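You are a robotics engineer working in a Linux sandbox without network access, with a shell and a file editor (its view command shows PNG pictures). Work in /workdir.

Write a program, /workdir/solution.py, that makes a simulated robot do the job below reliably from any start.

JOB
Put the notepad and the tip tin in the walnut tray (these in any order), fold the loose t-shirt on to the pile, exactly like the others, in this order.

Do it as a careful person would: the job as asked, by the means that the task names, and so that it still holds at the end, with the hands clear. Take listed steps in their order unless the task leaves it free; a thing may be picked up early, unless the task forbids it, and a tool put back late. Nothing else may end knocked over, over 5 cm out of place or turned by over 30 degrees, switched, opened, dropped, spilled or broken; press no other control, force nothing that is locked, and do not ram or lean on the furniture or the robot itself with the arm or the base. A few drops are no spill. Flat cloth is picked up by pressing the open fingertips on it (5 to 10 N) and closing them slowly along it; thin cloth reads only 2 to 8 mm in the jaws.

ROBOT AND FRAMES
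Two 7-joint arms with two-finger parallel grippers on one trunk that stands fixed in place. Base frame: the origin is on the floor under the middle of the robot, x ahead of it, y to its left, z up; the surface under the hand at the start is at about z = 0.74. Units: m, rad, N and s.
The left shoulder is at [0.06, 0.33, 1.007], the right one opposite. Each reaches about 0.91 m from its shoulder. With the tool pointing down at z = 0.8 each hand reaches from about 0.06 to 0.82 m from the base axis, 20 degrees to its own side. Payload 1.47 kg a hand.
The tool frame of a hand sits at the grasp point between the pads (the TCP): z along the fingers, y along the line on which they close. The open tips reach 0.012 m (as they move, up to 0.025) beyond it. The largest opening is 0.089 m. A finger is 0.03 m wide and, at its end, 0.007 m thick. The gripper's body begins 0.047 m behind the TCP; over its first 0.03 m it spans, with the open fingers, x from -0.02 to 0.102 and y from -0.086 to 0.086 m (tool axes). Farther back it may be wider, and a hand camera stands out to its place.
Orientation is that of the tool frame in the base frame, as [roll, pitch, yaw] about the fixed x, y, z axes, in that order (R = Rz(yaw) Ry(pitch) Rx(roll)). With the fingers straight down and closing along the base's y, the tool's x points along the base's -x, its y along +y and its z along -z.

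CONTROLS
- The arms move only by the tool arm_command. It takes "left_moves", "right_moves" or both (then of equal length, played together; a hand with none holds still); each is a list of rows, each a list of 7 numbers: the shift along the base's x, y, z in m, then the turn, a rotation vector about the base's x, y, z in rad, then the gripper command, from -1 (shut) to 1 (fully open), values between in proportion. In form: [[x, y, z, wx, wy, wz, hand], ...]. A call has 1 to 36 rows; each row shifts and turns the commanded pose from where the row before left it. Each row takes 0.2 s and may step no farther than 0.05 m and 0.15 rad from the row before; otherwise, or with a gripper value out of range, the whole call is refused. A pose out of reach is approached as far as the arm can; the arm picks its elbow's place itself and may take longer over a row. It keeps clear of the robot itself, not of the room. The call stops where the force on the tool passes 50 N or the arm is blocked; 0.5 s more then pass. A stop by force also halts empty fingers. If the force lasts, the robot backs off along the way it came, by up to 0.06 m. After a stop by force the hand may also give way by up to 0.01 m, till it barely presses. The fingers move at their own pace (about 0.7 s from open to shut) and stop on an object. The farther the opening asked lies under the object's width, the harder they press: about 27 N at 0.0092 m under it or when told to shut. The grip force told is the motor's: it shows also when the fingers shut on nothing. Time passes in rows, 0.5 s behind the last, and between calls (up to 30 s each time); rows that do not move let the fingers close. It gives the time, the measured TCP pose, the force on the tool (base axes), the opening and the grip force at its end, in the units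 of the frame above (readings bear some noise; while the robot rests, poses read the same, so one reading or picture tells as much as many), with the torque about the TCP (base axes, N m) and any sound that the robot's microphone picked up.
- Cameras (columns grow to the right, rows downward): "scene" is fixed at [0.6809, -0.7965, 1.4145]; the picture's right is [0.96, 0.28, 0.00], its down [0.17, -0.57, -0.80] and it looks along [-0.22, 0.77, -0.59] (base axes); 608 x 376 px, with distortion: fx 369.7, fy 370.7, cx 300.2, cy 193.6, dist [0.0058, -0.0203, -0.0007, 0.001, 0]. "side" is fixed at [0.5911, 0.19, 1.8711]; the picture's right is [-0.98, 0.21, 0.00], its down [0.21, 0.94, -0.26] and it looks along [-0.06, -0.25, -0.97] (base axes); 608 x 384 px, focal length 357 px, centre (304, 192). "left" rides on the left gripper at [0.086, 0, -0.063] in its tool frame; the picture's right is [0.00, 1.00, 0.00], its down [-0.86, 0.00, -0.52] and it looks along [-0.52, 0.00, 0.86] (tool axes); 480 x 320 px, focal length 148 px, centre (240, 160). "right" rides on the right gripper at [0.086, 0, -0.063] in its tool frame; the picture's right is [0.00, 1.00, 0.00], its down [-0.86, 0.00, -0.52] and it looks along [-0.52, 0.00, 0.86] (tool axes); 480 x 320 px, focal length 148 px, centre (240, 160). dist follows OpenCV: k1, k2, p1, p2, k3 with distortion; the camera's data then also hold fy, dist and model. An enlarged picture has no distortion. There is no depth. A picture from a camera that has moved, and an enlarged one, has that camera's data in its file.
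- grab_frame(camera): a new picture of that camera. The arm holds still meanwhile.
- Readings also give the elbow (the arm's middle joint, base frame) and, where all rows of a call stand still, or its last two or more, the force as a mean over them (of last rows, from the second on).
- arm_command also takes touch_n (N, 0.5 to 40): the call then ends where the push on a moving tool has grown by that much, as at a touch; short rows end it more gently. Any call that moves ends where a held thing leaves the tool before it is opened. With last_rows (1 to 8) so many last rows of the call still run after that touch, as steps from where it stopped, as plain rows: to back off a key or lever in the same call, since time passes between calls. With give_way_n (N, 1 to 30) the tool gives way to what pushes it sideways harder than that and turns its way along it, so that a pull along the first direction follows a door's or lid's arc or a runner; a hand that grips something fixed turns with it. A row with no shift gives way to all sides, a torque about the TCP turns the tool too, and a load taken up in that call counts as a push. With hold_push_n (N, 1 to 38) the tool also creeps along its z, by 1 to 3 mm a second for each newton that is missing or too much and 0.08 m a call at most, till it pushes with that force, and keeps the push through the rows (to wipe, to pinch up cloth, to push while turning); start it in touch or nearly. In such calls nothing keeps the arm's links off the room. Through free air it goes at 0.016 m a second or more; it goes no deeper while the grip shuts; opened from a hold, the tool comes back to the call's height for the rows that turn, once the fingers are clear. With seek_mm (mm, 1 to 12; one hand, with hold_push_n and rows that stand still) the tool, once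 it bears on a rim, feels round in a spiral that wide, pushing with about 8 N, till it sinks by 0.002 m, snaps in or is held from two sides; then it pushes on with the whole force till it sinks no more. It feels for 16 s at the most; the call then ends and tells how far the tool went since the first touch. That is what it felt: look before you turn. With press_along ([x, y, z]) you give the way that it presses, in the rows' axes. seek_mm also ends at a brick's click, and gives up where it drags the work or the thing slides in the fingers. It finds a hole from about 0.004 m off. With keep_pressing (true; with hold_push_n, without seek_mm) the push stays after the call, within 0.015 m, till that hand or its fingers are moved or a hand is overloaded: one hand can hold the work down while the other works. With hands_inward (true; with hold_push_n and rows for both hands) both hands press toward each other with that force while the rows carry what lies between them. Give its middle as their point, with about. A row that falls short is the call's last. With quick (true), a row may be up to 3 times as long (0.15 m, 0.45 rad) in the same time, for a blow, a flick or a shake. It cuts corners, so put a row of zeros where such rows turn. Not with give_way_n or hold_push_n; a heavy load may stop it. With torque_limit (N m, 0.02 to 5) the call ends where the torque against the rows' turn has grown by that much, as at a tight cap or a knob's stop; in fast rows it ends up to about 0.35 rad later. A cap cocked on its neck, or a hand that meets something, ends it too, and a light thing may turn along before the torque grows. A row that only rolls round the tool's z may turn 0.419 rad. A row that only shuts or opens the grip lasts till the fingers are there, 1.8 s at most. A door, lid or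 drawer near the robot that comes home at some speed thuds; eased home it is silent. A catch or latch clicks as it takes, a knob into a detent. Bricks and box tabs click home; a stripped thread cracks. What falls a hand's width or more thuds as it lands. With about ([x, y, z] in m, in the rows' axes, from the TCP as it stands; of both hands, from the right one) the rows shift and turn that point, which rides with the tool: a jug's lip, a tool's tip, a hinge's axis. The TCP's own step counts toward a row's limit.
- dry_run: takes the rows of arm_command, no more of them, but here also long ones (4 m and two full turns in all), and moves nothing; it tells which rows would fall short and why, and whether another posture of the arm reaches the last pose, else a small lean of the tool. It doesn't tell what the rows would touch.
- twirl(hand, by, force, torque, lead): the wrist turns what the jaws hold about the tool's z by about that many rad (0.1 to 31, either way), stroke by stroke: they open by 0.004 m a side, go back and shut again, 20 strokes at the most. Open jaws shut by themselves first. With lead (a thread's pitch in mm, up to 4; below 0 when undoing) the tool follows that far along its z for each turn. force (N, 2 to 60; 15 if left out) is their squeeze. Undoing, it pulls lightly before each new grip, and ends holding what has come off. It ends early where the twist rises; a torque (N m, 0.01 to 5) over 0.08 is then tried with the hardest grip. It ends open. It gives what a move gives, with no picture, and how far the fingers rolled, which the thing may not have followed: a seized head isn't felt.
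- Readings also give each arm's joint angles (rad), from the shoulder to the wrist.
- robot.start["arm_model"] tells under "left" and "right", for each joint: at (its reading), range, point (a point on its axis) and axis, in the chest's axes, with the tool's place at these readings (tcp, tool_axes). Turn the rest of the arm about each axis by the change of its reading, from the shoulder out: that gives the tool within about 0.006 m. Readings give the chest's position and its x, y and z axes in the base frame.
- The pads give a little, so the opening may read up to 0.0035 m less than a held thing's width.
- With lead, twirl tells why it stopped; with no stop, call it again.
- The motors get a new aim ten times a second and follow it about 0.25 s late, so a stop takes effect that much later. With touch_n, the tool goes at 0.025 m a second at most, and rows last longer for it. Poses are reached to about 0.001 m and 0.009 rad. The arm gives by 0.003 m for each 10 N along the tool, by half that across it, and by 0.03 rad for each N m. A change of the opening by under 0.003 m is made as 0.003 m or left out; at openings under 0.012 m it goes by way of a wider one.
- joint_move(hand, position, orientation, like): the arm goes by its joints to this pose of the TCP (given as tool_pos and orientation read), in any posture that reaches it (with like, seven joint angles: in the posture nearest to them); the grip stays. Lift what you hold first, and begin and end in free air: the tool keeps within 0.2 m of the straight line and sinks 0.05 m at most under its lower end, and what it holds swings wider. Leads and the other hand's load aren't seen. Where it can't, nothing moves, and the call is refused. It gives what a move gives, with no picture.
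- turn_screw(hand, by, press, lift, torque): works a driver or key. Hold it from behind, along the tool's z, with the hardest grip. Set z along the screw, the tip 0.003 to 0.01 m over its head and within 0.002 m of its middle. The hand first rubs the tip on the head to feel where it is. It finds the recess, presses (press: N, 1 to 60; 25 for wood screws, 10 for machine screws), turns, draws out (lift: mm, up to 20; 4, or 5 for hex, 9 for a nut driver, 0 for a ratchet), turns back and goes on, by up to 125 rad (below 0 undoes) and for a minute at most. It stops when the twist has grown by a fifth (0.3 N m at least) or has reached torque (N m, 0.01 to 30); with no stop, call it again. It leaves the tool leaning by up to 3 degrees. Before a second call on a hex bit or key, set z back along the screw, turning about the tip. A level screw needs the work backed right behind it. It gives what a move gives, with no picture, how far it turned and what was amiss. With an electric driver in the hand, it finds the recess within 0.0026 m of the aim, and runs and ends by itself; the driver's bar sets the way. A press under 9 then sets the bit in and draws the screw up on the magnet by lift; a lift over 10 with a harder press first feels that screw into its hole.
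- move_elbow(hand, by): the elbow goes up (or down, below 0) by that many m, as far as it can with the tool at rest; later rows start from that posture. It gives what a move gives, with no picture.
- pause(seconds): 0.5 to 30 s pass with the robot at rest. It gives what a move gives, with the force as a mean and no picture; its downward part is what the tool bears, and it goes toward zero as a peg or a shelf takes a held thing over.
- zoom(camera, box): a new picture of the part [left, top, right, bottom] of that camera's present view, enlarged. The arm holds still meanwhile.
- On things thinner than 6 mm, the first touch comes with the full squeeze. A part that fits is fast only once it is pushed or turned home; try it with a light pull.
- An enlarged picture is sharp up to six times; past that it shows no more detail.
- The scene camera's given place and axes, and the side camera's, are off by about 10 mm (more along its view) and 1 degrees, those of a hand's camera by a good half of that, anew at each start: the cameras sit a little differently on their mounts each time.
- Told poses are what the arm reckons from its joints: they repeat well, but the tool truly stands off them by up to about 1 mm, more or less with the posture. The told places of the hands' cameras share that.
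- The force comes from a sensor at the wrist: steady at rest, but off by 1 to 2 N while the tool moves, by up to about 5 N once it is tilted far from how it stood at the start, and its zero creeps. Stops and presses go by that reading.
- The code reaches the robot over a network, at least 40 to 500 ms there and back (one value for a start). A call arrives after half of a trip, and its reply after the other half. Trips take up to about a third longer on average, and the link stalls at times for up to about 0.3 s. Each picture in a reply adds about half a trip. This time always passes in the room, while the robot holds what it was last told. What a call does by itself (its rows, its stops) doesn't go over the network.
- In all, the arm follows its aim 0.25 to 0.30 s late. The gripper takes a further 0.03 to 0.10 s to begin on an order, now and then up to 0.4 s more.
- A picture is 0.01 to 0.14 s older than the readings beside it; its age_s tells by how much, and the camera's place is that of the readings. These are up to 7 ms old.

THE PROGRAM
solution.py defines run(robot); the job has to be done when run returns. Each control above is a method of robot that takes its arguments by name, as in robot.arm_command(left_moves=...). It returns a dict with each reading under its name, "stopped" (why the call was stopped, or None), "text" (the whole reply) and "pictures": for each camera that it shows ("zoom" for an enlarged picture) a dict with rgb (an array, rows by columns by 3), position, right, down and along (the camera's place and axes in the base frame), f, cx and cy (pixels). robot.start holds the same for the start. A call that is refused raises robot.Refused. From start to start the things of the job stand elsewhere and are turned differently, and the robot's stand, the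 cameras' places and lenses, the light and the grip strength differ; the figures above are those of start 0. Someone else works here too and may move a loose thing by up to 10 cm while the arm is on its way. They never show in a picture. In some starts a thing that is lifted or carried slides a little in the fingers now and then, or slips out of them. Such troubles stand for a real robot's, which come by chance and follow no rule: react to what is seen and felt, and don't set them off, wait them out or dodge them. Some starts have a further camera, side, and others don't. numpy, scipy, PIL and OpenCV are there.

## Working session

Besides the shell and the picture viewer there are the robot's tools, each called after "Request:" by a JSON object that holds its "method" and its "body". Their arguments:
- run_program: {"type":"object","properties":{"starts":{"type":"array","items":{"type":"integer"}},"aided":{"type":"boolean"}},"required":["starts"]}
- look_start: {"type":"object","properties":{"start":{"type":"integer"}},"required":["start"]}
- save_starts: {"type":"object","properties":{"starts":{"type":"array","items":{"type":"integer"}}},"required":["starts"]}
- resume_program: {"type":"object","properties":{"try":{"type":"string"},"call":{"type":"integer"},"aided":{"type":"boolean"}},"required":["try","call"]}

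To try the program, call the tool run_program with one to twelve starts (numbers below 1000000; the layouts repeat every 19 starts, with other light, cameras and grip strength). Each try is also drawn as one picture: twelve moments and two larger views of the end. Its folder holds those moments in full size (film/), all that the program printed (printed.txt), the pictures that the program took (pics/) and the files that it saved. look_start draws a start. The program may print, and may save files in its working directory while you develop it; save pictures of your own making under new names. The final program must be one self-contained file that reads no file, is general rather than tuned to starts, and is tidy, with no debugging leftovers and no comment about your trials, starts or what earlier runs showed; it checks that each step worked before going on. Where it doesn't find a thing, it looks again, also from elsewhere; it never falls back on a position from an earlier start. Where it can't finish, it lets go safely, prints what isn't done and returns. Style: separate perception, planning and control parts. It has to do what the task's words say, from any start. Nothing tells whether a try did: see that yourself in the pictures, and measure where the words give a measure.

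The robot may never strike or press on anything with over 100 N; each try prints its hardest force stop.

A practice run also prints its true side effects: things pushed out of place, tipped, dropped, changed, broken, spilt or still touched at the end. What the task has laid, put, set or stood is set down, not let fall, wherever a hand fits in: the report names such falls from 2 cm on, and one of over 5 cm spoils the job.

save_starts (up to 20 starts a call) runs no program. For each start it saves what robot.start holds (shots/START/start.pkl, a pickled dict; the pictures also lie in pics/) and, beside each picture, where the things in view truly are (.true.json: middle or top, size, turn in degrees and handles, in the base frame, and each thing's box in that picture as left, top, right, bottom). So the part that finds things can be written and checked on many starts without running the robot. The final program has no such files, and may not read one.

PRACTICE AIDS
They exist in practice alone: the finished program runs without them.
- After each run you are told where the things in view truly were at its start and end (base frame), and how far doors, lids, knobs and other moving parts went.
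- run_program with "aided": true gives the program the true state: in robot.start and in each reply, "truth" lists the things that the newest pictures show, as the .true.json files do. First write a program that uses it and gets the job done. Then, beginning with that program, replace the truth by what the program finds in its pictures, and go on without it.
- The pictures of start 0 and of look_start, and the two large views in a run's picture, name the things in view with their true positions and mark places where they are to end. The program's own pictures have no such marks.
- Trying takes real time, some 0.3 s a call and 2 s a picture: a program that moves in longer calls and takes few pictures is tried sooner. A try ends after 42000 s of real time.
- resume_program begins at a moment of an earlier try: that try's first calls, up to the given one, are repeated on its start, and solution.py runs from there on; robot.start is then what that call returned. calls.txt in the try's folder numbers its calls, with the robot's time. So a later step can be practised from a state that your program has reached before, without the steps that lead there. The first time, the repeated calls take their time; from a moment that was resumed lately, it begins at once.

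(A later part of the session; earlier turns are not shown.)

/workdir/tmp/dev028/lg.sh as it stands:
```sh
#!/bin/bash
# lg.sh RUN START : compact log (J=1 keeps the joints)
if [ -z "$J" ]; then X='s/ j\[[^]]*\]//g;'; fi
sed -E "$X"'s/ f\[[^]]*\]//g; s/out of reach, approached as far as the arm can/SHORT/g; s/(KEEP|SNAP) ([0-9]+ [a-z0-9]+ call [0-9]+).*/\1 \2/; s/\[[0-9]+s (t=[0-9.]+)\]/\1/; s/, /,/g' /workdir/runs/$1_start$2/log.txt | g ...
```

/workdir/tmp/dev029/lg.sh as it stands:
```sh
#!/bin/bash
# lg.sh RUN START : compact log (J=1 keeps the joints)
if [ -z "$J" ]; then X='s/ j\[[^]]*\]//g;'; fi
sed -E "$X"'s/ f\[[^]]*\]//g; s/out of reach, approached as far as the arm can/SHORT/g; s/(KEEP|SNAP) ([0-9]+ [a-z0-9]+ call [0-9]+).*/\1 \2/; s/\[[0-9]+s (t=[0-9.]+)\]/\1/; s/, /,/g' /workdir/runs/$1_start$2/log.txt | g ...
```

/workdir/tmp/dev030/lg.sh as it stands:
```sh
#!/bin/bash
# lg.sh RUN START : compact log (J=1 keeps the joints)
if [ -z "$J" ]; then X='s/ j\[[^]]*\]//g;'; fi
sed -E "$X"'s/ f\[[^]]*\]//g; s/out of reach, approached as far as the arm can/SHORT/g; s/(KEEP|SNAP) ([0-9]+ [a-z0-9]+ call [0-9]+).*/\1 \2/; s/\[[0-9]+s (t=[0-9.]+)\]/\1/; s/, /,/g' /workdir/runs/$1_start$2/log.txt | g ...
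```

View /workdir/tmp/a.png

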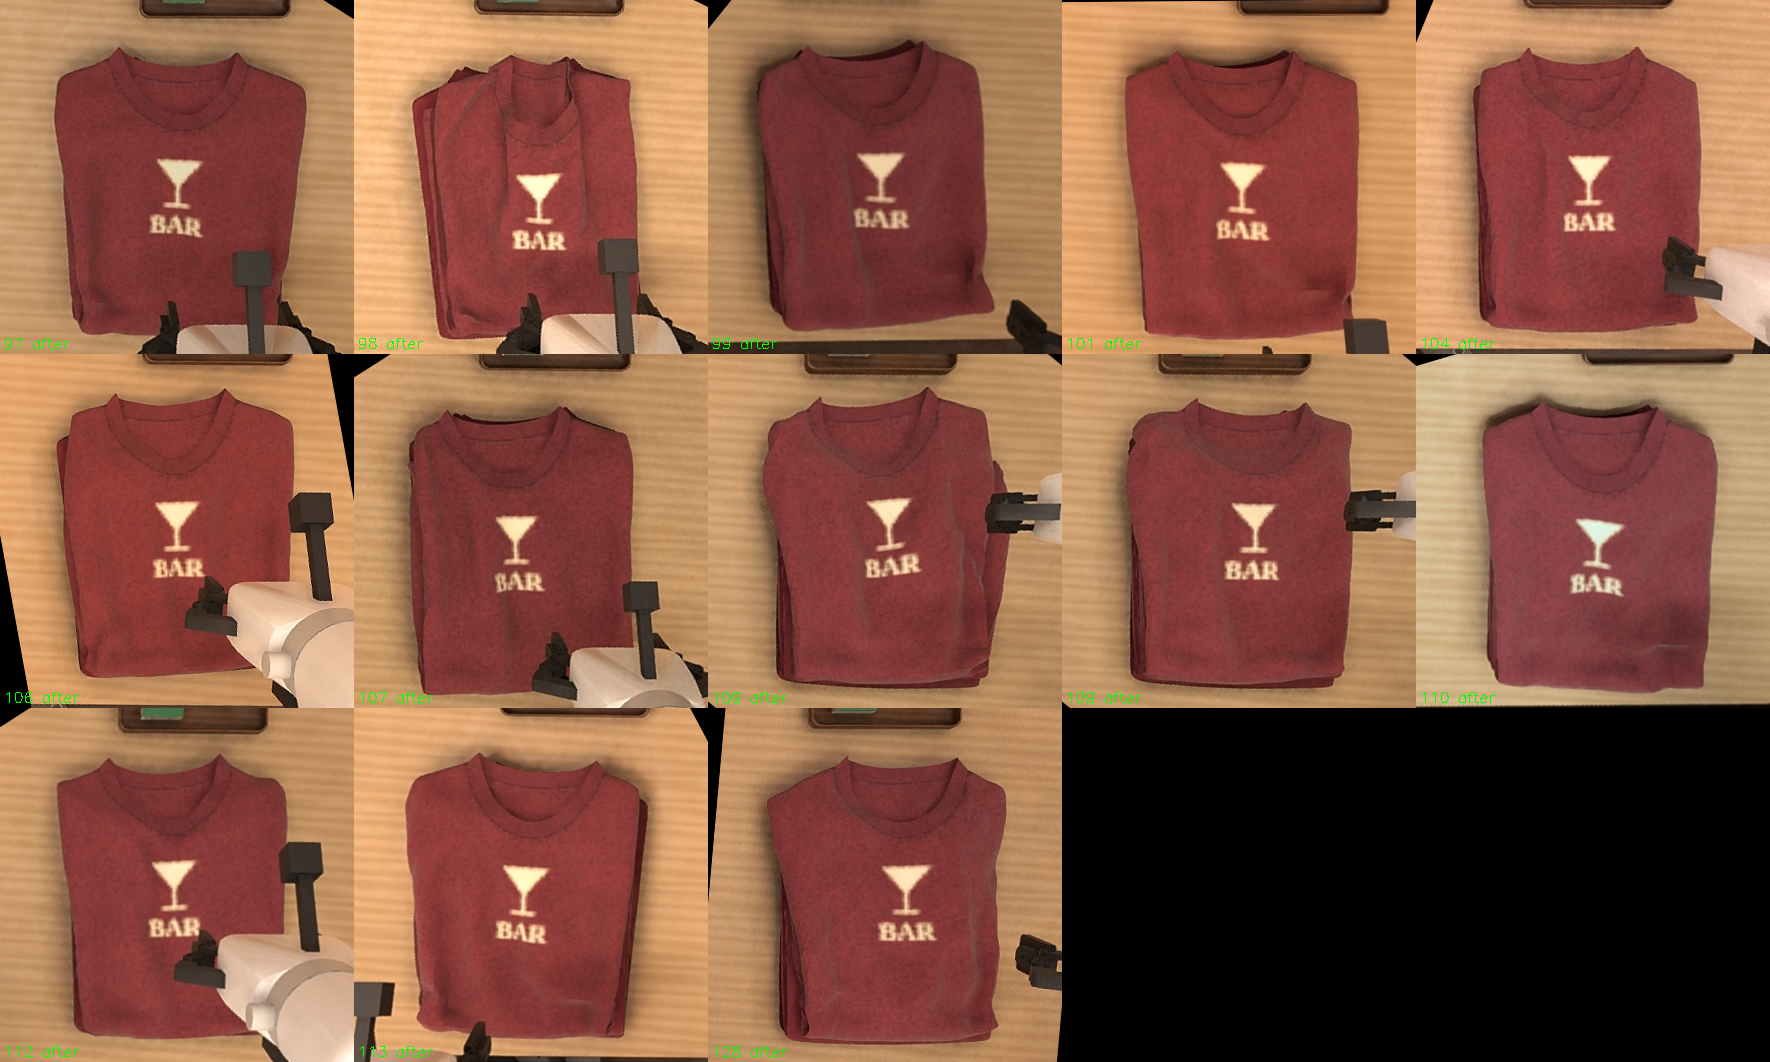

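```bash
cd /workdir; for s in 109 128 112; do dev/lg.sh 030 $s | grep "^    \(shirt\|tuck\|near fold\|strip\|shift\|cross\|side\|pile now\)" | cut -c1-230; echo; done; C=5 python3 dev/kv.py 030 x 109:7,8,9,10,25 128:15,16,17,18 112:7,8,9,10
```

```text
    side 0.5750
    shirt [0.426 0.196] [[-0.998  0.016] [-0.021  0.982]] logo 1.0635 flat True collar 1.00 far shoulder 1.00 far side 0.97 hem 1.00
    tuck 0.134 0.133 {'left': Stance(xy=([0.288,0.847]),yaw=1.5923,lean=0.0),'right': Stance(xy=([0.291,0.253]),yaw=1.5923,lean=0.0790)}
    shirt [0.389 0.186] [[-0.999 -0.002] [-0.023  0.984]] logo 1.1117 flat True collar 1.00 far shoulder 1.00 far side 0.92 hem 0.75
    near fold [0.137 0.115]
    tuck -0.1345 -0.1440 {'left': Stance(xy=([0.518,0.821]),yaw=1.5939,lean=0.0),'right': Stance(xy=([0.522,0.243]),yaw=1.5939,lean=0.1638)}
    strip Box(centre=([0.402,0.853]),size=(0.68,0.286),yaw=1.5977) 0.6709 [[0.131 0.129 0.121 0.119 0.117 0.115 0.116 0.118] [0.143 0.132 0.12  0.112 0.116 0.114 0.126 0.125]]
    pile now Box(centre=([0.516,0.012]),size=(0.372,0.286),yaw=0.0257) was Box(centre=([0.516,0.012]),size=(0.372,0.286),yaw=0.0257)
    shift 0.18
    cross {'left': Stance(xy=([0.53 ,0.324]),yaw=0.0453,lean=-0.3),'right': Stance(xy=([0.38,0.32]),yaw=0.0453,lean=0.25)}
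    side 0.6054
    shirt [0.434 0.201] [[-0.999  0.01 ] [-0.023  0.989]] logo 1.0505 flat True collar 1.00 far shoulder 1.00 far side 1.00 hem 1.00
    tuck 0.134 0.133 {'left': Stance(xy=([0.288,0.856]),yaw=1.5943,lean=0.0),'right': Stance(xy=([0.296,0.259]),yaw=1.5943,lean=0.0881)}
    shirt [0.396 0.2  ] [[-0.997  0.015] [-0.027  1.003]] logo 1.0482 flat True collar 1.00 far shoulder 1.00 far side 1.00 hem 0.93
    near fold [0.14  0.122]
    tuck -0.133 -0.1405 {'left': Stance(xy=([0.518,0.859]),yaw=1.5981,lean=0.0),'right': Stance(xy=([0.528,0.252]),yaw=1.5981,lean=0.2283)}
    strip Box(centre=([0.417,0.883]),size=(0.68,0.286),yaw=1.6032) 0.6829 [[0.129 0.138 0.133 0.127 0.126 0.126 0.127 0.128] [0.134 0.133 0.132 0.13  0.127 0.125 0.126 0.128]]
    pile now Box(centre=([0.516,0.011]),size=(0.372,0.286),yaw=0.0173) was Box(centre=([0.516,0.012]),size=(0.372,0.286),yaw=0.0257)
    shift 0.18
    cross {'left': Stance(xy=([0.551,0.338]),yaw=0.0683,lean=-0.3),'right': Stance(xy=([0.401,0.331]),yaw=0.0683,lean=0.25)}

    side 0.5659
    shirt [0.447 0.178] [[-0.994  0.009] [-0.047  0.977]] logo 0.9811 flat True collar 1.00 far shoulder 1.00 far side 1.00 hem 1.00
    tuck 0.134 0.133 {'left': Stance(xy=([0.288,0.827]),yaw=1.6193,lean=0.0),'right': Stance(xy=([0.315,0.233]),yaw=1.6193,lean=0.0489)}
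    shirt [0.412 0.17 ] [[-0.994  0.011] [-0.055  0.988]] logo 0.9494 flat True collar 0.95 far shoulder 1.00 far side 1.00 hem 1.00
    near fold [0.141 0.115]
    tuck -0.1325 -0.1440 {'left': Stance(xy=([0.519,0.813]),yaw=1.6266,lean=0.0),'right': Stance(xy=([0.55 ,0.226]),yaw=1.6266,lean=0.1892)}
    strip Box(centre=([0.425,0.844]),size=(0.68,0.286),yaw=1.6276) 0.6825 [[0.131 0.123 0.118 0.114 0.119 0.116 0.118 0.121] [0.123 0.124 0.119 0.115 0.114 0.116 0.115 0.123]]
    pile now Box(centre=([0.517,0.013]),size=(0.372,0.286),yaw=0.0177) was Box(centre=([0.518,0.011]),size=(0.372,0.286),yaw=0.0197)
    shift 0.12
    cross {'left': Stance(xy=([0.516,0.378]),yaw=0.1786,lean=-0.3),'right': Stance(xy=([0.368,0.354]),yaw=0.1786,lean=0.3)}

    side 0.5741
    shirt [0.419 0.22 ] [[-1.001 -0.001] [-0.045  0.981]] logo 0.9541 flat True collar 1.00 far shoulder 1.00 far side 1.00 hem 1.00
    tuck 0.134 0.133 {'left': Stance(xy=([0.256,0.867]),yaw=1.6171,lean=0.0),'right': Stance(xy=([0.276,0.278]),yaw=1.6171,lean=0.1171)}
    shirt [0.381 0.218] [[-0.999  0.017] [-0.047  1.   ]] logo 0.9694 flat True collar 1.00 far shoulder 1.00 far side 1.00 hem 1.00
    near fold [0.139 0.128]
    tuck -0.1335 -0.1375 {'left': Stance(xy=([0.488,0.875]),yaw=1.6173,lean=0.0),'right': Stance(xy=([0.513,0.267]),yaw=1.6173,lean=0.1999)}
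    strip Box(centre=([0.378,0.9  ]),size=(0.68,0.286),yaw=1.6240) 0.6820 [[0.14  0.137 0.137 0.135 0.135 0.134 0.132 0.132] [0.141 0.139 0.135 0.134 0.132 0.132 0.136 0.141]]
    pile now Box(centre=([0.429,0.036]),size=(0.372,0.286),yaw=0.0445) was Box(centre=([0.429,0.036]),size=(0.372,0.286),yaw=0.0460)
    shift 0.2
    cross {'left': Stance(xy=([0.529,0.337]),yaw=0.1100,lean=-0.3),'right': Stance(xy=([0.379,0.324]),yaw=0.1100,lean=0.25)}
```

View /workdir/tmp/a.png

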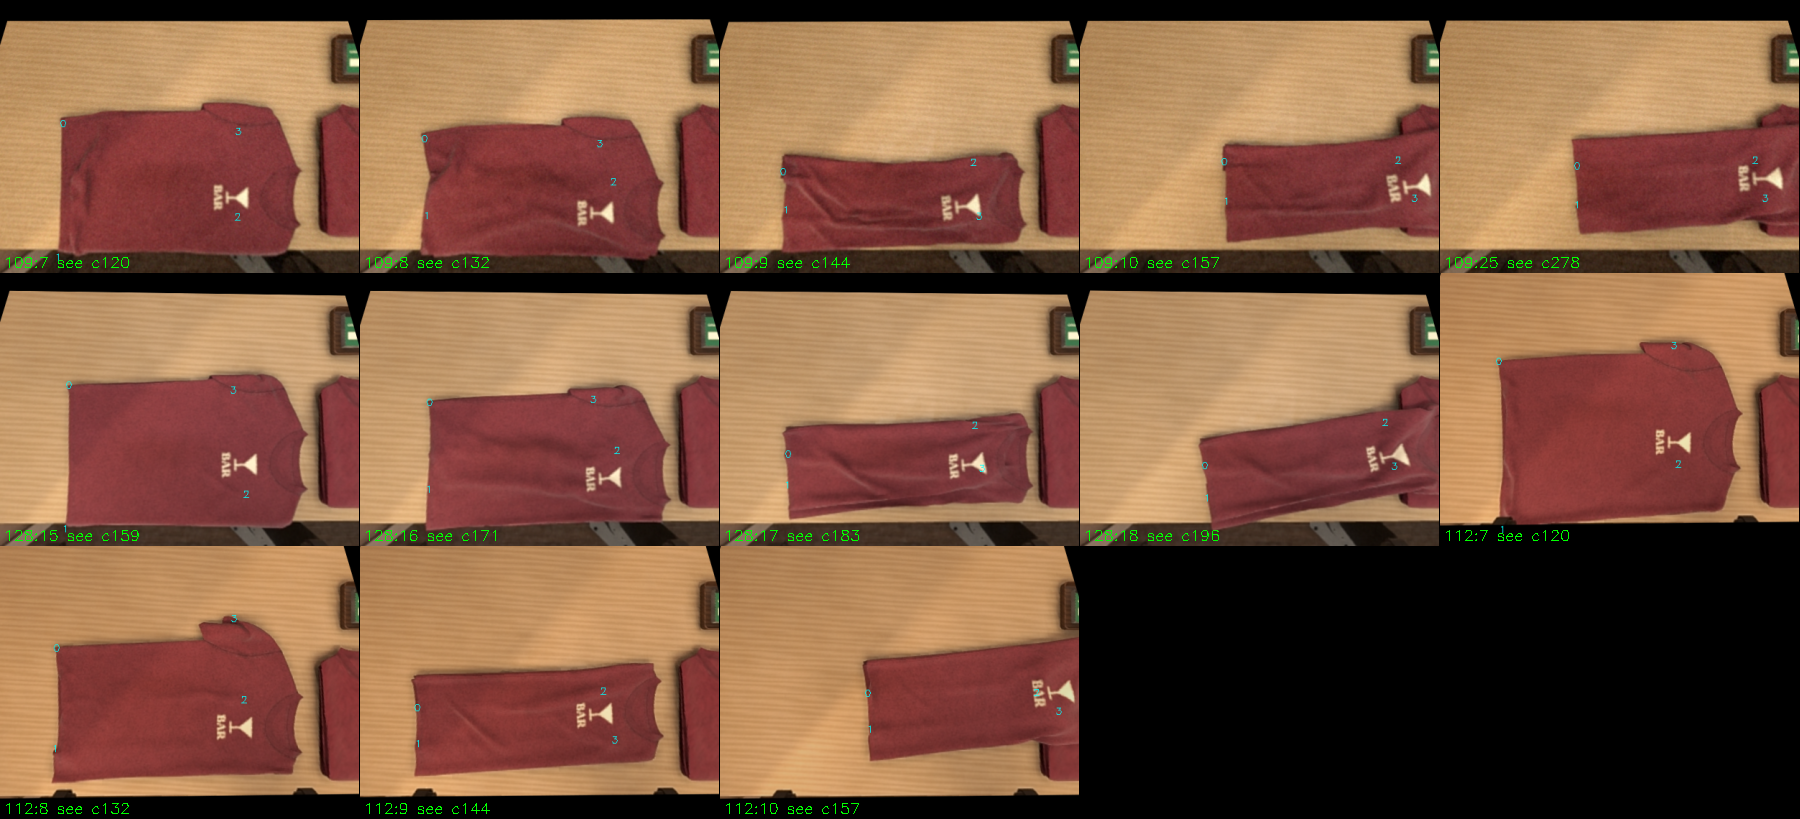

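```bash
cd /workdir; ls dev; wc -l dev/*.py; cat dev/build.sh; cat dev/ed.py
```

```text
build.sh
e1.py
e10.py
e11.py
e2.py
e3.py
e4.py
e5.py
e6.py
e7.py
e8.py
e9.py
ed.py
kv.py
lg.sh
lib0.py
mk.sh
p0_head.py
p1_see.py
p2_find.py
p3_shirt.py
p4_plan.py
p5_ctl.py
p6_job.py
p7_fold.py
p8_dev.py
util.py
    17 dev/e1.py
    47 dev/e10.py
    21 dev/e11.py
    30 dev/e2.py
    45 dev/e3.py
    39 dev/e4.py
    23 dev/e5.py
    20 dev/e6.py
    24 dev/e7.py
    16 dev/e8.py
    32 dev/e9.py
     8 dev/ed.py
    31 dev/kv.py
   199 dev/lib0.py
   134 dev/p0_head.py
   131 dev/p1_see.py
   110 dev/p2_find.py
   262 dev/p3_shirt.py
   247 dev/p4_plan.py
   210 dev/p5_ctl.py
   185 dev/p6_job.py
   349 dev/p7_fold.py
    61 dev/p8_dev.py
    42 dev/util.py
  2283 total
#!/bin/bash
cd /workdir/dev
if [ "$1" = final ]; then cat p[0-7]_*.py | grep -v '# DEV$' > ../solution.py
else cat p[0-8]_*.py "$@" > ../solution.py; fi
python3 -m py_compile ../solution.py; wc -l ../solution.py
def sub(f,a,b):
    import glob
    f=glob.glob(f'/workdir/dev/p{f}_*.py')[0]
    s=open(f).read(); assert s.count(a)==1,(f,s.count(a),a); open(f,'w').write(s.replace(a,b))
def between(f,a,b,new):
    import glob
    f=glob.glob(f'/workdir/dev/p{f}_*.py')[0]
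    s=open(f).read(); assert s.count(a)==1,(f,s.count(a),a); i=s.index(a); j=s.index(b,i) if b else len(s); open(f,'w').write(s[:i]+new+s[j:])
```

```bash
cd /workdir; cat dev/p0_head.py dev/p5_ctl.py
```

```text
"""Put the notepad and the tip tin in the tray, then fold the t-shirt on to the pile.

The shirt is hung from a hem corner, spread along its diagonal, laid flat and
face up, its two sides are tucked under, and the strip is picked up across its
middle and laid on the pile.  Every stage is checked by camera or by the
fingers' opening; a stage that went wrong sends the shirt back to be spread anew.
"""
import re
from contextlib import suppress
from dataclasses import dataclass

import cv2
import numpy as np
from scipy import ndimage, optimize
from scipy.spatial import cKDTree
from scipy.spatial.transform import Rotation

# ----------------------------------------------------------------------------
# The robot and the things of the job (m, rad, N)
# ----------------------------------------------------------------------------

LEFT, RIGHT = HANDS = ('left', 'right')
SHOULDER = {LEFT: np.array([0.06, 0.33, 1.007]), RIGHT: np.array([0.06, -0.33, 1.007])}
OTHER = {LEFT: RIGHT, RIGHT: LEFT}
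WRIST_CLEARANCE = 0.22  # from the other arm's foot
ARM_SPAN, WRIST_LENGTH, WRIST_OFFSET = 0.649, 0.247, 0.076
FULL_OPENING = 0.089
TABLE_Z = 0.74
UP = np.array([0.0, 0.0, 1.0])

TRAY_SIZE, TRAY_HEIGHT, TRAY_FLOOR = (0.13, 0.2), 0.022, 0.004
PILE_SIZE = (0.372, 0.286)


@dataclass(frozen=True)
class Item:
    name: str
    length: float
    width: float
    height: float
    place: float  # where it goes in the tray, along the tray's length


TIN = Item('tip tin', 0.05, 0.05, 0.036, -0.05)
NOTEPAD = Item('notepad', 0.09, 0.055, 0.016, 0.04)
ITEMS = (TIN, NOTEPAD)

# Half the outline of the open shirt as (across, down), from between the collar's peaks.
HALF_PATTERN = np.array([(0, 0.022), (0.04, 0.017), (0.065, 0.008), (0.078, 0), (0.092, 0.016),
                         (0.209, 0.061), (0.366, 0.17), (0.295, 0.285), (0.25, 0.275),
                         (0.25, 0.68), (0, 0.68)])
SHIRT_HALF_WIDTH, SHIRT_LENGTH = HALF_PATTERN[-2]
COLLAR_WIDTH = 2 * HALF_PATTERN[3, 0]
LOGO_TOP, LOGO_DOWN, LOGO_AREA = 0.143, 0.188, 0.0034
FOLDED_LOGO = (-0.014, 0.0)  # from the pile's middle
DIAGONAL_ANGLE = 0.86  # between the shirt's length and the line from a sleeve to the other side's hem corner
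NEAR, FAR = 1, -1  # the sides of a shirt that lies with its hem to the left
SHOULDER_HOLD = 0.19  # from the shirt's middle
STRIP_WIDTH = 0.262  # with the sides tucked under; its ends widen to the pile's width as they hang


class Mishap(Exception):
    """A step did not work out."""


# ----------------------------------------------------------------------------
# Geometry
# ----------------------------------------------------------------------------

def norm(v):
    return float(np.linalg.norm(v))


def unit(v):
    return np.asarray(v, float) / max(norm(v), 1e-9)


def heading(angle):
    return np.array([np.cos(angle), np.sin(angle)])


def bearing(v):
    return float(np.arctan2(v[1], v[0]))


def half_turn(angle):
    """The same line's angle within a quarter turn of zero."""
    return (angle + np.pi / 2) % np.pi - np.pi / 2


def long_axis(points):
    return bearing(np.linalg.eigh(np.cov(points.T))[1][:, 1])


def turn(rotation_vector):
    return Rotation.from_rotvec(rotation_vector).as_matrix()


def at(xy, z):
    return np.array([xy[0], xy[1], z], float)


@dataclass
class Box:
    """A rectangle on the table; yaw is the direction of its first size."""
    centre: np.ndarray
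    size: tuple
    yaw: float

    def point(self, ahead, left=0.0):
        return self.centre + ahead * heading(self.yaw) + left * heading(self.yaw + np.pi / 2)

    def corners(self):
        return [self.point(a * self.size[0] / 2, b * self.size[1] / 2) for a in (-1, 1) for b in (-1, 1)]

    def measures(self, size, tolerance):
        return bool(np.all(abs(np.sort(self.size) - np.sort(size)) < tolerance))

    def beyond(self, points):
        """How far points lie outside the rectangle (below zero inside)."""
        d = np.asarray(points) - self.centre
        return np.maximum(abs(d @ heading(self.yaw)) - self.size[0] / 2,
                          abs(d @ heading(self.yaw + np.pi / 2)) - self.size[1] / 2)

    @staticmethod
    def around(points):
        """The smallest rectangle round the points, with its first size nearest to x."""
        centre, size, degrees = cv2.minAreaRect(np.asarray(points, np.float32) * 1000)
        yaw, size = half_turn(np.radians(degrees)), np.array(size) / 1000
        if abs(yaw) > np.pi / 4:
            yaw, size = half_turn(yaw + np.pi / 2), size[::-1]
        return Box(np.array(centre) / 1000, tuple(size), yaw)


# ----------------------------------------------------------------------------
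# Control
# ----------------------------------------------------------------------------

# Paces as the most that one row shifts and turns.
FREE, BRISK, STEADY, GENTLE, CREEP = (0.12, 0.4), (0.07, 0.25), (0.049, 0.148), (0.025, 0.1), (0.003, 0.05)
MOST_ROWS = 36
EASY_POSTURE = [0.0, -0.74, 0.0, 1.85, 0.0, 1.53, 0.0]
FINGER_FREE_BOX = [90, 0, 390, 200]
ONE_LAYER, TWO_LAYERS = 0.0012, 0.0054  # the least opening that such a pinch of cloth reads
PINCH_PUSH = 8.0


def grip_command(opening):
    return float(np.clip(2 * opening / FULL_OPENING - 1, -1, 1))


class Arms:
    """Moves, grips and pictures, with the latest readings."""

    def __init__(self, robot):
        self.robot, self.readings = robot, dict(robot.start)
        self.opening = {hand: self.width(hand) for hand in HANDS}
        self.mounts = {hand: np.zeros(6) for hand in HANDS}
        self.repinches = 0  # how often the latest hold had to be taken again

    def call(self, control, **arguments):
        try:
            reply = getattr(self.robot, control)(**arguments)
        except self.robot.Refused as refusal:
            raise Mishap(f'{control} was refused: {refusal}')
        self.readings.update(reply)
        trace_call(self, control, reply)  # DEV
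        return reply

    def time(self):
        return self.readings['t']

    def position(self, hand):
        return np.array(self.readings[hand + '_tool_pos'], float)

    def axes(self, hand):
        return Rotation.from_euler('xyz', self.readings[hand + '_orientation']).as_matrix()

    def yaw(self, hand):
        return bearing(self.axes(hand)[:, 0])

    def width(self, hand):
        return self.readings[hand + '_width']

    def span(self):
        return norm(self.position(LEFT) - self.position(RIGHT))

    def raised(self, hand, by):
        return Pose(self.position(hand) + by * UP)

    def look(self, hand, box=FINGER_FREE_BOX):
        if box is None:
            picture = self.call('grab_frame', camera=hand)['pictures'][hand]
        else:
            picture = self.call('zoom', camera=hand, box=box)['pictures']['zoom']
        return View(hand, picture, self.mounts[hand])

    def wait(self, seconds):
        self.call('pause', seconds=seconds)

    def unwind(self, hand, pose):
        """Go to a pose by the joints, into an easy posture with the elbow up."""
        self.call('joint_move', hand=hand, position=pose.position.tolist(), like=EASY_POSTURE,
                  orientation=Rotation.from_matrix(pose.axes).as_euler('xyz').tolist())

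    def retire(self, poses):
        """Bring the empty hands to these poses in an easy posture, by whichever way is open."""
        with suppress(Mishap):
            self.follow({hand: [self.raised(hand, 0.05).shifted(0, FULL_OPENING)] for hand in poses}, BRISK)
        waiting = dict(poses)
        for hand in 2 * list(poses):
            with suppress(Mishap):
                if hand in waiting:
                    self.unwind(hand, waiting[hand])
                    del waiting[hand]
        for hand, pose in waiting.items():
            self.go(hand, pose, pace=FREE)
            self.unwind(hand, pose)

    def park(self, hand):
        self.unwind(hand, Pose(np.array([0.36, SHOULDER[hand][1], 1.3]), tool_axes(0, 0.5)))

    def pose(self, hand):
        return Pose(self.position(hand), self.axes(hand), self.opening[hand])

    def rows(self, steps):
        """The arm command's rows for each hand's poses."""
        return {hand + '_moves': [[*a.step_to(b).tolist(), grip_command(b.opening)]
                                  for a, b in zip([self.pose(hand)] + poses, poses)]
                for hand, poses in steps.items()}

    def follow(self, paths, pace=STEADY, **options):
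        """Take the hands through their waypoints in step; tells whether a touch that was asked for ended that."""
        if pace[0] > 0.05:
            options['quick'] = True
        to_go = []
        while len(to_go) < 5 or to_go[-1] < to_go[-5]:
            steps = in_steps({hand: self.pose(hand) for hand in paths}, paths, pace)
            to_go.append(max(map(len, steps.values())))
            reply = self.call('arm_command', **self.rows({hand: own[:MOST_ROWS] for hand, own in steps.items()}), **options)
            # A row that falls short is the last of a call for two hands; a small miss is passed over.
            short = len(paths) > 1 and re.search(r'out of reach.*?row (\d+)', reply['text'])
            done = int(short[1]) if short else MOST_ROWS
            aims = {hand: own[:done][-1] for hand, own in steps.items()}
            self.opening.update({hand: aim.opening for hand, aim in aims.items()})
            paths = {hand: own[done + bool(short):] or own[done:] for hand, own in steps.items()}
            if reply['stopped'] and 'touch_n' not in options:
                raise Mishap(f"a move ended early ({reply['stopped']})")
            if reply['stopped'] or not all(paths.values()):
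                return bool(reply['stopped'])
            if self.off(aims) > 0.06:
                break
        raise Mishap('a hand does not get along its way')

    def off(self, poses):
        return max(norm(self.position(hand) - pose.position) for hand, pose in poses.items())

    def short_hands(self, paths):
        """The hands that would fall short on their paths."""
        text = self.call('dry_run', **self.rows(in_steps({hand: self.pose(hand) for hand in paths}, paths, FREE)))['text']
        trace('dry', text[:170] if 'fall short' in text else 'ok')  # DEV
        named = [hand for hand in paths if f'{hand} hand would fall short' in text]
        return named or (list(paths) if 'fall short' in text else [])

    def first_in_reach(self, plans):
        """The first of several sets of paths that the arms can follow, or else the last."""
        for paths in plans:
            if not self.short_hands(paths):
                break
        return paths

    def go(self, hand, *path, pace=STEADY, **options):
        return self.follow({hand: path}, pace, **options)

    def feel_down(self, hand, most):
        """Lower the hand until it, or what it holds, touches something."""
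        return self.go(hand, self.raised(hand, -most), pace=CREEP, touch_n=3.5)

    def hover(self, stances, surface, opening):
        """Bring the open hands over their places, leaning more where the arms ask for it; gives the stances taken."""
        if None in stances.values():
            raise Mishap('the cloth is out of reach')
        for _ in range(4):
            poses = {hand: stance.pose(surface + 0.055, opening) for hand, stance in stances.items()}
            paths = {hand: [pose.shifted(-0.08 * pose.axes[:, 2], opening), pose] for hand, pose in poses.items()}
            short = self.short_hands({hand: path + [path[-1].shifted(-0.05 * UP)] for hand, path in paths.items()})
            if not short:
                self.follow(paths, FREE)
                return stances
            stances = {hand: stance.drawn_back(hand) if hand in short else stance for hand, stance in stances.items()}
        raise Mishap('the cloth is out of reach')

    def pinch(self, stances, surface, opening):
        """Lower the open fingertips on to the cloth, press, and close them slowly along it."""
        poses = {hand: stance.pose(surface + 0.005, opening) for hand, stance in stances.items()}
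        if self.follow({hand: [pose] for hand, pose in poses.items()}, touch_n=5) and len(poses) > 1:
            for hand, pose in poses.items():
                if self.off({hand: pose}) > 0.012:
                    self.go(hand, pose, touch_n=5)
        if any(norm((self.position(hand) - pose.position)[:2]) > 0.015 for hand, pose in poses.items()):
            raise Mishap('a hand did not get to its place')
        self.follow({hand: [Pose(opening=w) for w in np.linspace(opening, 0, 6)] for hand in poses}, hold_push_n=PINCH_PUSH)

    def take(self, stances, surface=TABLE_Z, opening=0.04, least=ONE_LAYER, alike=False):
        """Pinch the cloth and lift it a little; gives the stances taken.

        A hand that got too little of it pinches again. That gathers more cloth, so if they are to hold alike, both do.
        """
        planned = self.hover(stances, surface, opening)
        taken, hands = dict(planned), list(planned)
        for self.repinches, ahead in enumerate((0, 0) if alike else (0, 0, 0.01, -0.01)):
            taken.update({hand: planned[hand].moved(ahead if hand == LEFT else -ahead) for hand in hands})
            if self.repinches:
                self.follow({hand: [Pose(opening=opening)] * 3 + [taken[hand].pose(surface + 0.035, opening)] for hand in hands})
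            self.pinch({hand: taken[hand] for hand in hands}, surface, opening)
            with suppress(Mishap):
                self.follow({hand: [self.raised(hand, 0.02)] for hand in hands})
            if self.holding(hands, least):
                return taken
            hands = [hand for hand in hands if alike or not self.holding([hand], least)]
        raise Mishap('the cloth could not be pinched')

    def holding(self, hands, least=ONE_LAYER):
        return all(self.width(hand) > least for hand in hands)

    def expect_cloth(self, hands, least=ONE_LAYER):
        if not self.holding(hands, least):
            raise Mishap('the cloth is not in the fingers')

    def stretch(self, most, force=2.5):
        """Draw the hands apart till the cloth between them is taut; gives their distance."""
        apart = unit(self.position(LEFT) - self.position(RIGHT)) * most / 2
        self.follow({LEFT: [Pose(self.position(LEFT) + apart)], RIGHT: [Pose(self.position(RIGHT) - apart)]},
                    (0.005, 0.05), touch_n=force)
        self.expect_cloth(HANDS)
        return self.span()

    def release(self, hands, opening=0.04):
        """Open the fingers and draw them out of the cloth."""
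        with suppress(Mishap):
            self.follow({hand: [Pose(opening=opening)] * 3 + [self.raised(hand, 0.05).shifted(-0.05 * self.axes(hand)[:, 2])]
                         for hand in hands})
```

```bash
cd /workdir; cat dev/p6_job.py
```

```text
# ----------------------------------------------------------------------------
# The job: getting to know the table, and the small things
# ----------------------------------------------------------------------------

class Bench:
    """What is known of the table, the pile and the tray, and the looks that tell it."""

    def __init__(self, arms):
        self.arms, self.pile_top, self.tray = arms, TABLE_Z + 0.04, None
        self.pile_covered = False  # whether the shirt may have come to lie on it
        for hand in (RIGHT, LEFT):
            arms.park(hand)
        self.pile = self.search(lambda view: find_pile(view, self.pile_top), 'the pile', (0.5, -0.2))
        self.calibrate()
        self.find_pile()
        self.table = find_table(arms.look(LEFT, None), self.pile)

    def search(self, find, what, place, hand=RIGHT, height=0.52):
        """Look for something from over a place, and then from elsewhere."""
        for shift, higher in (((0, 0), 0), ((-0.1, 0.12), 0.06), ((0.08, -0.12), -0.06), ((0, 0.25), 0.08)):
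            self.arms.go(hand, looking(hand, np.add(place, shift), height + higher), pace=FREE)
            found = find(self.arms.look(hand))
            if found is not None:
                return found
        raise Mishap(f'{what} is not to be seen')

    def find_pile(self):
        self.pile = self.search(lambda view: find_pile(view, self.pile_top), 'the pile', self.pile.centre)

    def pile_view(self):
        self.arms.go(RIGHT, looking(RIGHT, self.pile.centre, 0.5), pace=FREE)
        return self.arms.look(RIGHT)

    def follow_pile(self):
        """Take the pile's new place if it is seen to have moved."""
        pile = find_pile(self.pile_view(), self.pile_top)
        trace('pile now', pile, 'was', self.pile)  # DEV
        if pile is not None and np.linalg.norm(np.subtract(pile.corners(), self.pile.corners()), axis=1).max() > 0.01:
            self.pile = pile

    def pile_is_clear(self):
        view = self.pile_view()
        return all(found is None or found[1] == TABLE_Z for found in (self.item_in(view, item) for item in ITEMS))

    def find_tray(self):
        self.tray = self.search(lambda view: find_tray(view, self.pile), 'the tray', self.pile.point(0.2))
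        return self.tray

    def free(self):
        """Where a hand may pinch on the table: clear of its edges, the pile and the tray."""
        return ((GRID[..., 0] > self.table.near + 0.025) & (GRID[..., 1] < self.table.left - 0.13)
                & (self.pile.beyond(GRID) > 0.035) & (self.tray.beyond(GRID) > 0.06))

    def item_in(self, view, item):
        """The item's rectangle and the height of what it stands on, or None."""
        on_pile = find_item(view, item, self.pile.beyond(GRID) < 0.05, self.pile_top)
        if on_pile is not None and self.pile.beyond(on_pile.centre) < 0:
            return on_pile, self.pile_top
        beside = find_item(view, item, self.pile.beyond(GRID) < 0.3, TABLE_Z + TRAY_FLOOR / 2)
        return None if beside is None else (beside, TABLE_Z)

    def find_item(self, item):
        return self.search(lambda view: self.item_in(view, item), 'the ' + item.name, self.pile.point(0.12))

    def calibrate(self):
        """Correct both hand cameras' mounts from several looks at the tin and the tray."""
        arms = self.arms
        for _ in range(2):
            box, floor = self.find_item(TIN)
            marks = {'tin': at(box.centre, floor + TIN.height / 2), 'tray': at(self.find_tray().centre, TABLE_Z)}
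            views = []
            for hand in (RIGHT, LEFT):
                for pose in calibration_poses(hand, marks['tin']):
                    arms.go(hand, pose, pace=FREE)
                    views.append(arms.look(hand))
                arms.park(hand)
                views.append(arms.look(hand, None))
            sightings = [(view, name, pixel) for view in views
                         for name, pixel in (('tin', sight_tin(view, marks['tin'])), ('tray', sight_tray(view, self.pile)))
                         if pixel is not None]
            if len(sightings) >= 10:
                mounts, _, misses = calibrate(sightings, marks)
                trace('calibration', len(sightings), np.percentile(misses, [50, 85, 100]), mounts)  # DEV
                if np.percentile(misses, 85) < 2:
                    arms.mounts = mounts
                    return


class Stowing:
    """Takes the small things from the pile to the tray with the right hand."""

    def __init__(self, arms, bench):
        self.arms, self.bench = arms, bench

    def is_in(self, tray, box, item):
        rim = [box.centre + item.width / 2 * heading(a) for a in np.arange(8) * np.pi / 4]
        return tray.beyond(rim if item is TIN else box.corners()).max() < 0.004

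    def stow(self, item):
        """Tells whether the item is seen in the tray in the end."""
        for tries_left in range(5, -1, -1):
            try:
                tray = self.bench.find_tray()
                box, floor = self.bench.find_item(item)
                trace(item.name, box, floor, tray)  # DEV
                if self.is_in(tray, box, item):
                    return True
                if tries_left:
                    self.put(item, tray, *self.pick(item, tray, box, floor))
            except Mishap as mishap:
                print(f'{item.name}: {mishap}')
                self.let_go()
        return False

    def place_in(self, tray, item):
        """The stance for setting the item down, as near to its place in the tray as the arm gets."""
        for nearer in np.linspace(0, (TRAY_SIZE[0] - item.length) / 2 - 0.012, 3):
            stance = stance_at(RIGHT, tray.point(-nearer, item.place), tray.yaw, most_turn=0.2, most_lean=0.85)
            if stance:
                return stance
        return Stance(tray.point(-nearer, item.place), tray.yaw, 0.95)

    def pick(self, item, tray, box, floor):
        """Grip the item, leaning as the tray will ask; gives that lean and the TCP's height over the item's foot."""
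        arms, opening = self.arms, item.width + 0.028
        goal = self.place_in(tray, item)
        for _ in range(4):
            stance = Stance(box.centre, goal.yaw if item is TIN else half_turn(box.yaw), goal.lean)
            over = stance.pose(floor + item.height + 0.008, opening)
            arms.go(RIGHT, over.shifted(-0.1 * over.axes[:, 2], opening), pace=FREE)
            seen, floor = self.bench.item_in(arms.look(RIGHT), item) or self.bench.find_item(item)
            moved, box = norm(seen.centre - box.centre), seen
            if moved < 0.015:
                break
        stance = Stance(box.centre, goal.yaw if item is TIN else half_turn(box.yaw), goal.lean)
        arms.go(RIGHT, stance.pose(floor + item.height + 0.008, opening))
        touched = arms.feel_down(RIGHT, item.height + 0.022)
        found = arms.position(RIGHT)[2] - tip_drop(stance.lean, opening)
        trace('floor', found, touched, box)  # DEV
        if found > floor + 0.01:
            raise Mishap('a finger came down on something')
        grip = stance.pose(found + 0.004, item.width)
        arms.go(RIGHT, Pose(grip.position), *[Pose(opening=item.width - 0.007)] * 3)
        self.expect(item)
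        return stance.lean, grip.position[2] - found

    def expect(self, item):
        if abs(self.arms.width(RIGHT) - item.width) > 0.005:
            raise Mishap('it is not in the fingers')

    def put(self, item, tray, lean, stand):
        """Carry the item low over the pile and set it down on the tray's floor."""
        arms = self.arms
        carry = self.bench.pile_top + 0.01 + stand
        start = Pose(at(arms.position(RIGHT), carry), arms.axes(RIGHT))
        arms.go(RIGHT, start)
        for _ in range(3):
            self.expect(item)
            seen = find_tray(arms.look(LEFT, None), self.bench.pile)
            if seen is not None and 0.012 < norm(seen.centre - tray.centre) < 0.13:
                tray = seen
            goal = self.place_in(tray, item)
            arms.go(RIGHT, Pose(at(goal.xy, carry), tool_axes(goal.yaw, lean)))
            self.expect(item)
            arms.feel_down(RIGHT, carry - stand - TABLE_Z + 0.008)
            foot = arms.position(RIGHT)[2] - stand
            trace('foot', foot)  # DEV
            if foot < TABLE_Z + TRAY_HEIGHT - 0.003:
                arms.go(RIGHT, *[Pose(opening=item.width + 0.012)] * 3, arms.raised(RIGHT, 0.09))
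                return
            arms.go(RIGHT, Pose(at(goal.xy, carry)), start)
        raise Mishap("it does not get down to the tray's floor")

    def let_go(self):
        """Set down what the hand may still hold, and get clear."""
        arms = self.arms
        try:
            if arms.width(RIGHT) > arms.opening[RIGHT] + 0.002:
                arms.feel_down(RIGHT, 0.06)
            arms.go(RIGHT, *[Pose(opening=arms.width(RIGHT) + 0.012)] * 3, arms.raised(RIGHT, 0.1))
            arms.park(RIGHT)
        except Mishap as mishap:
            print(f'letting go: {mishap}')
```

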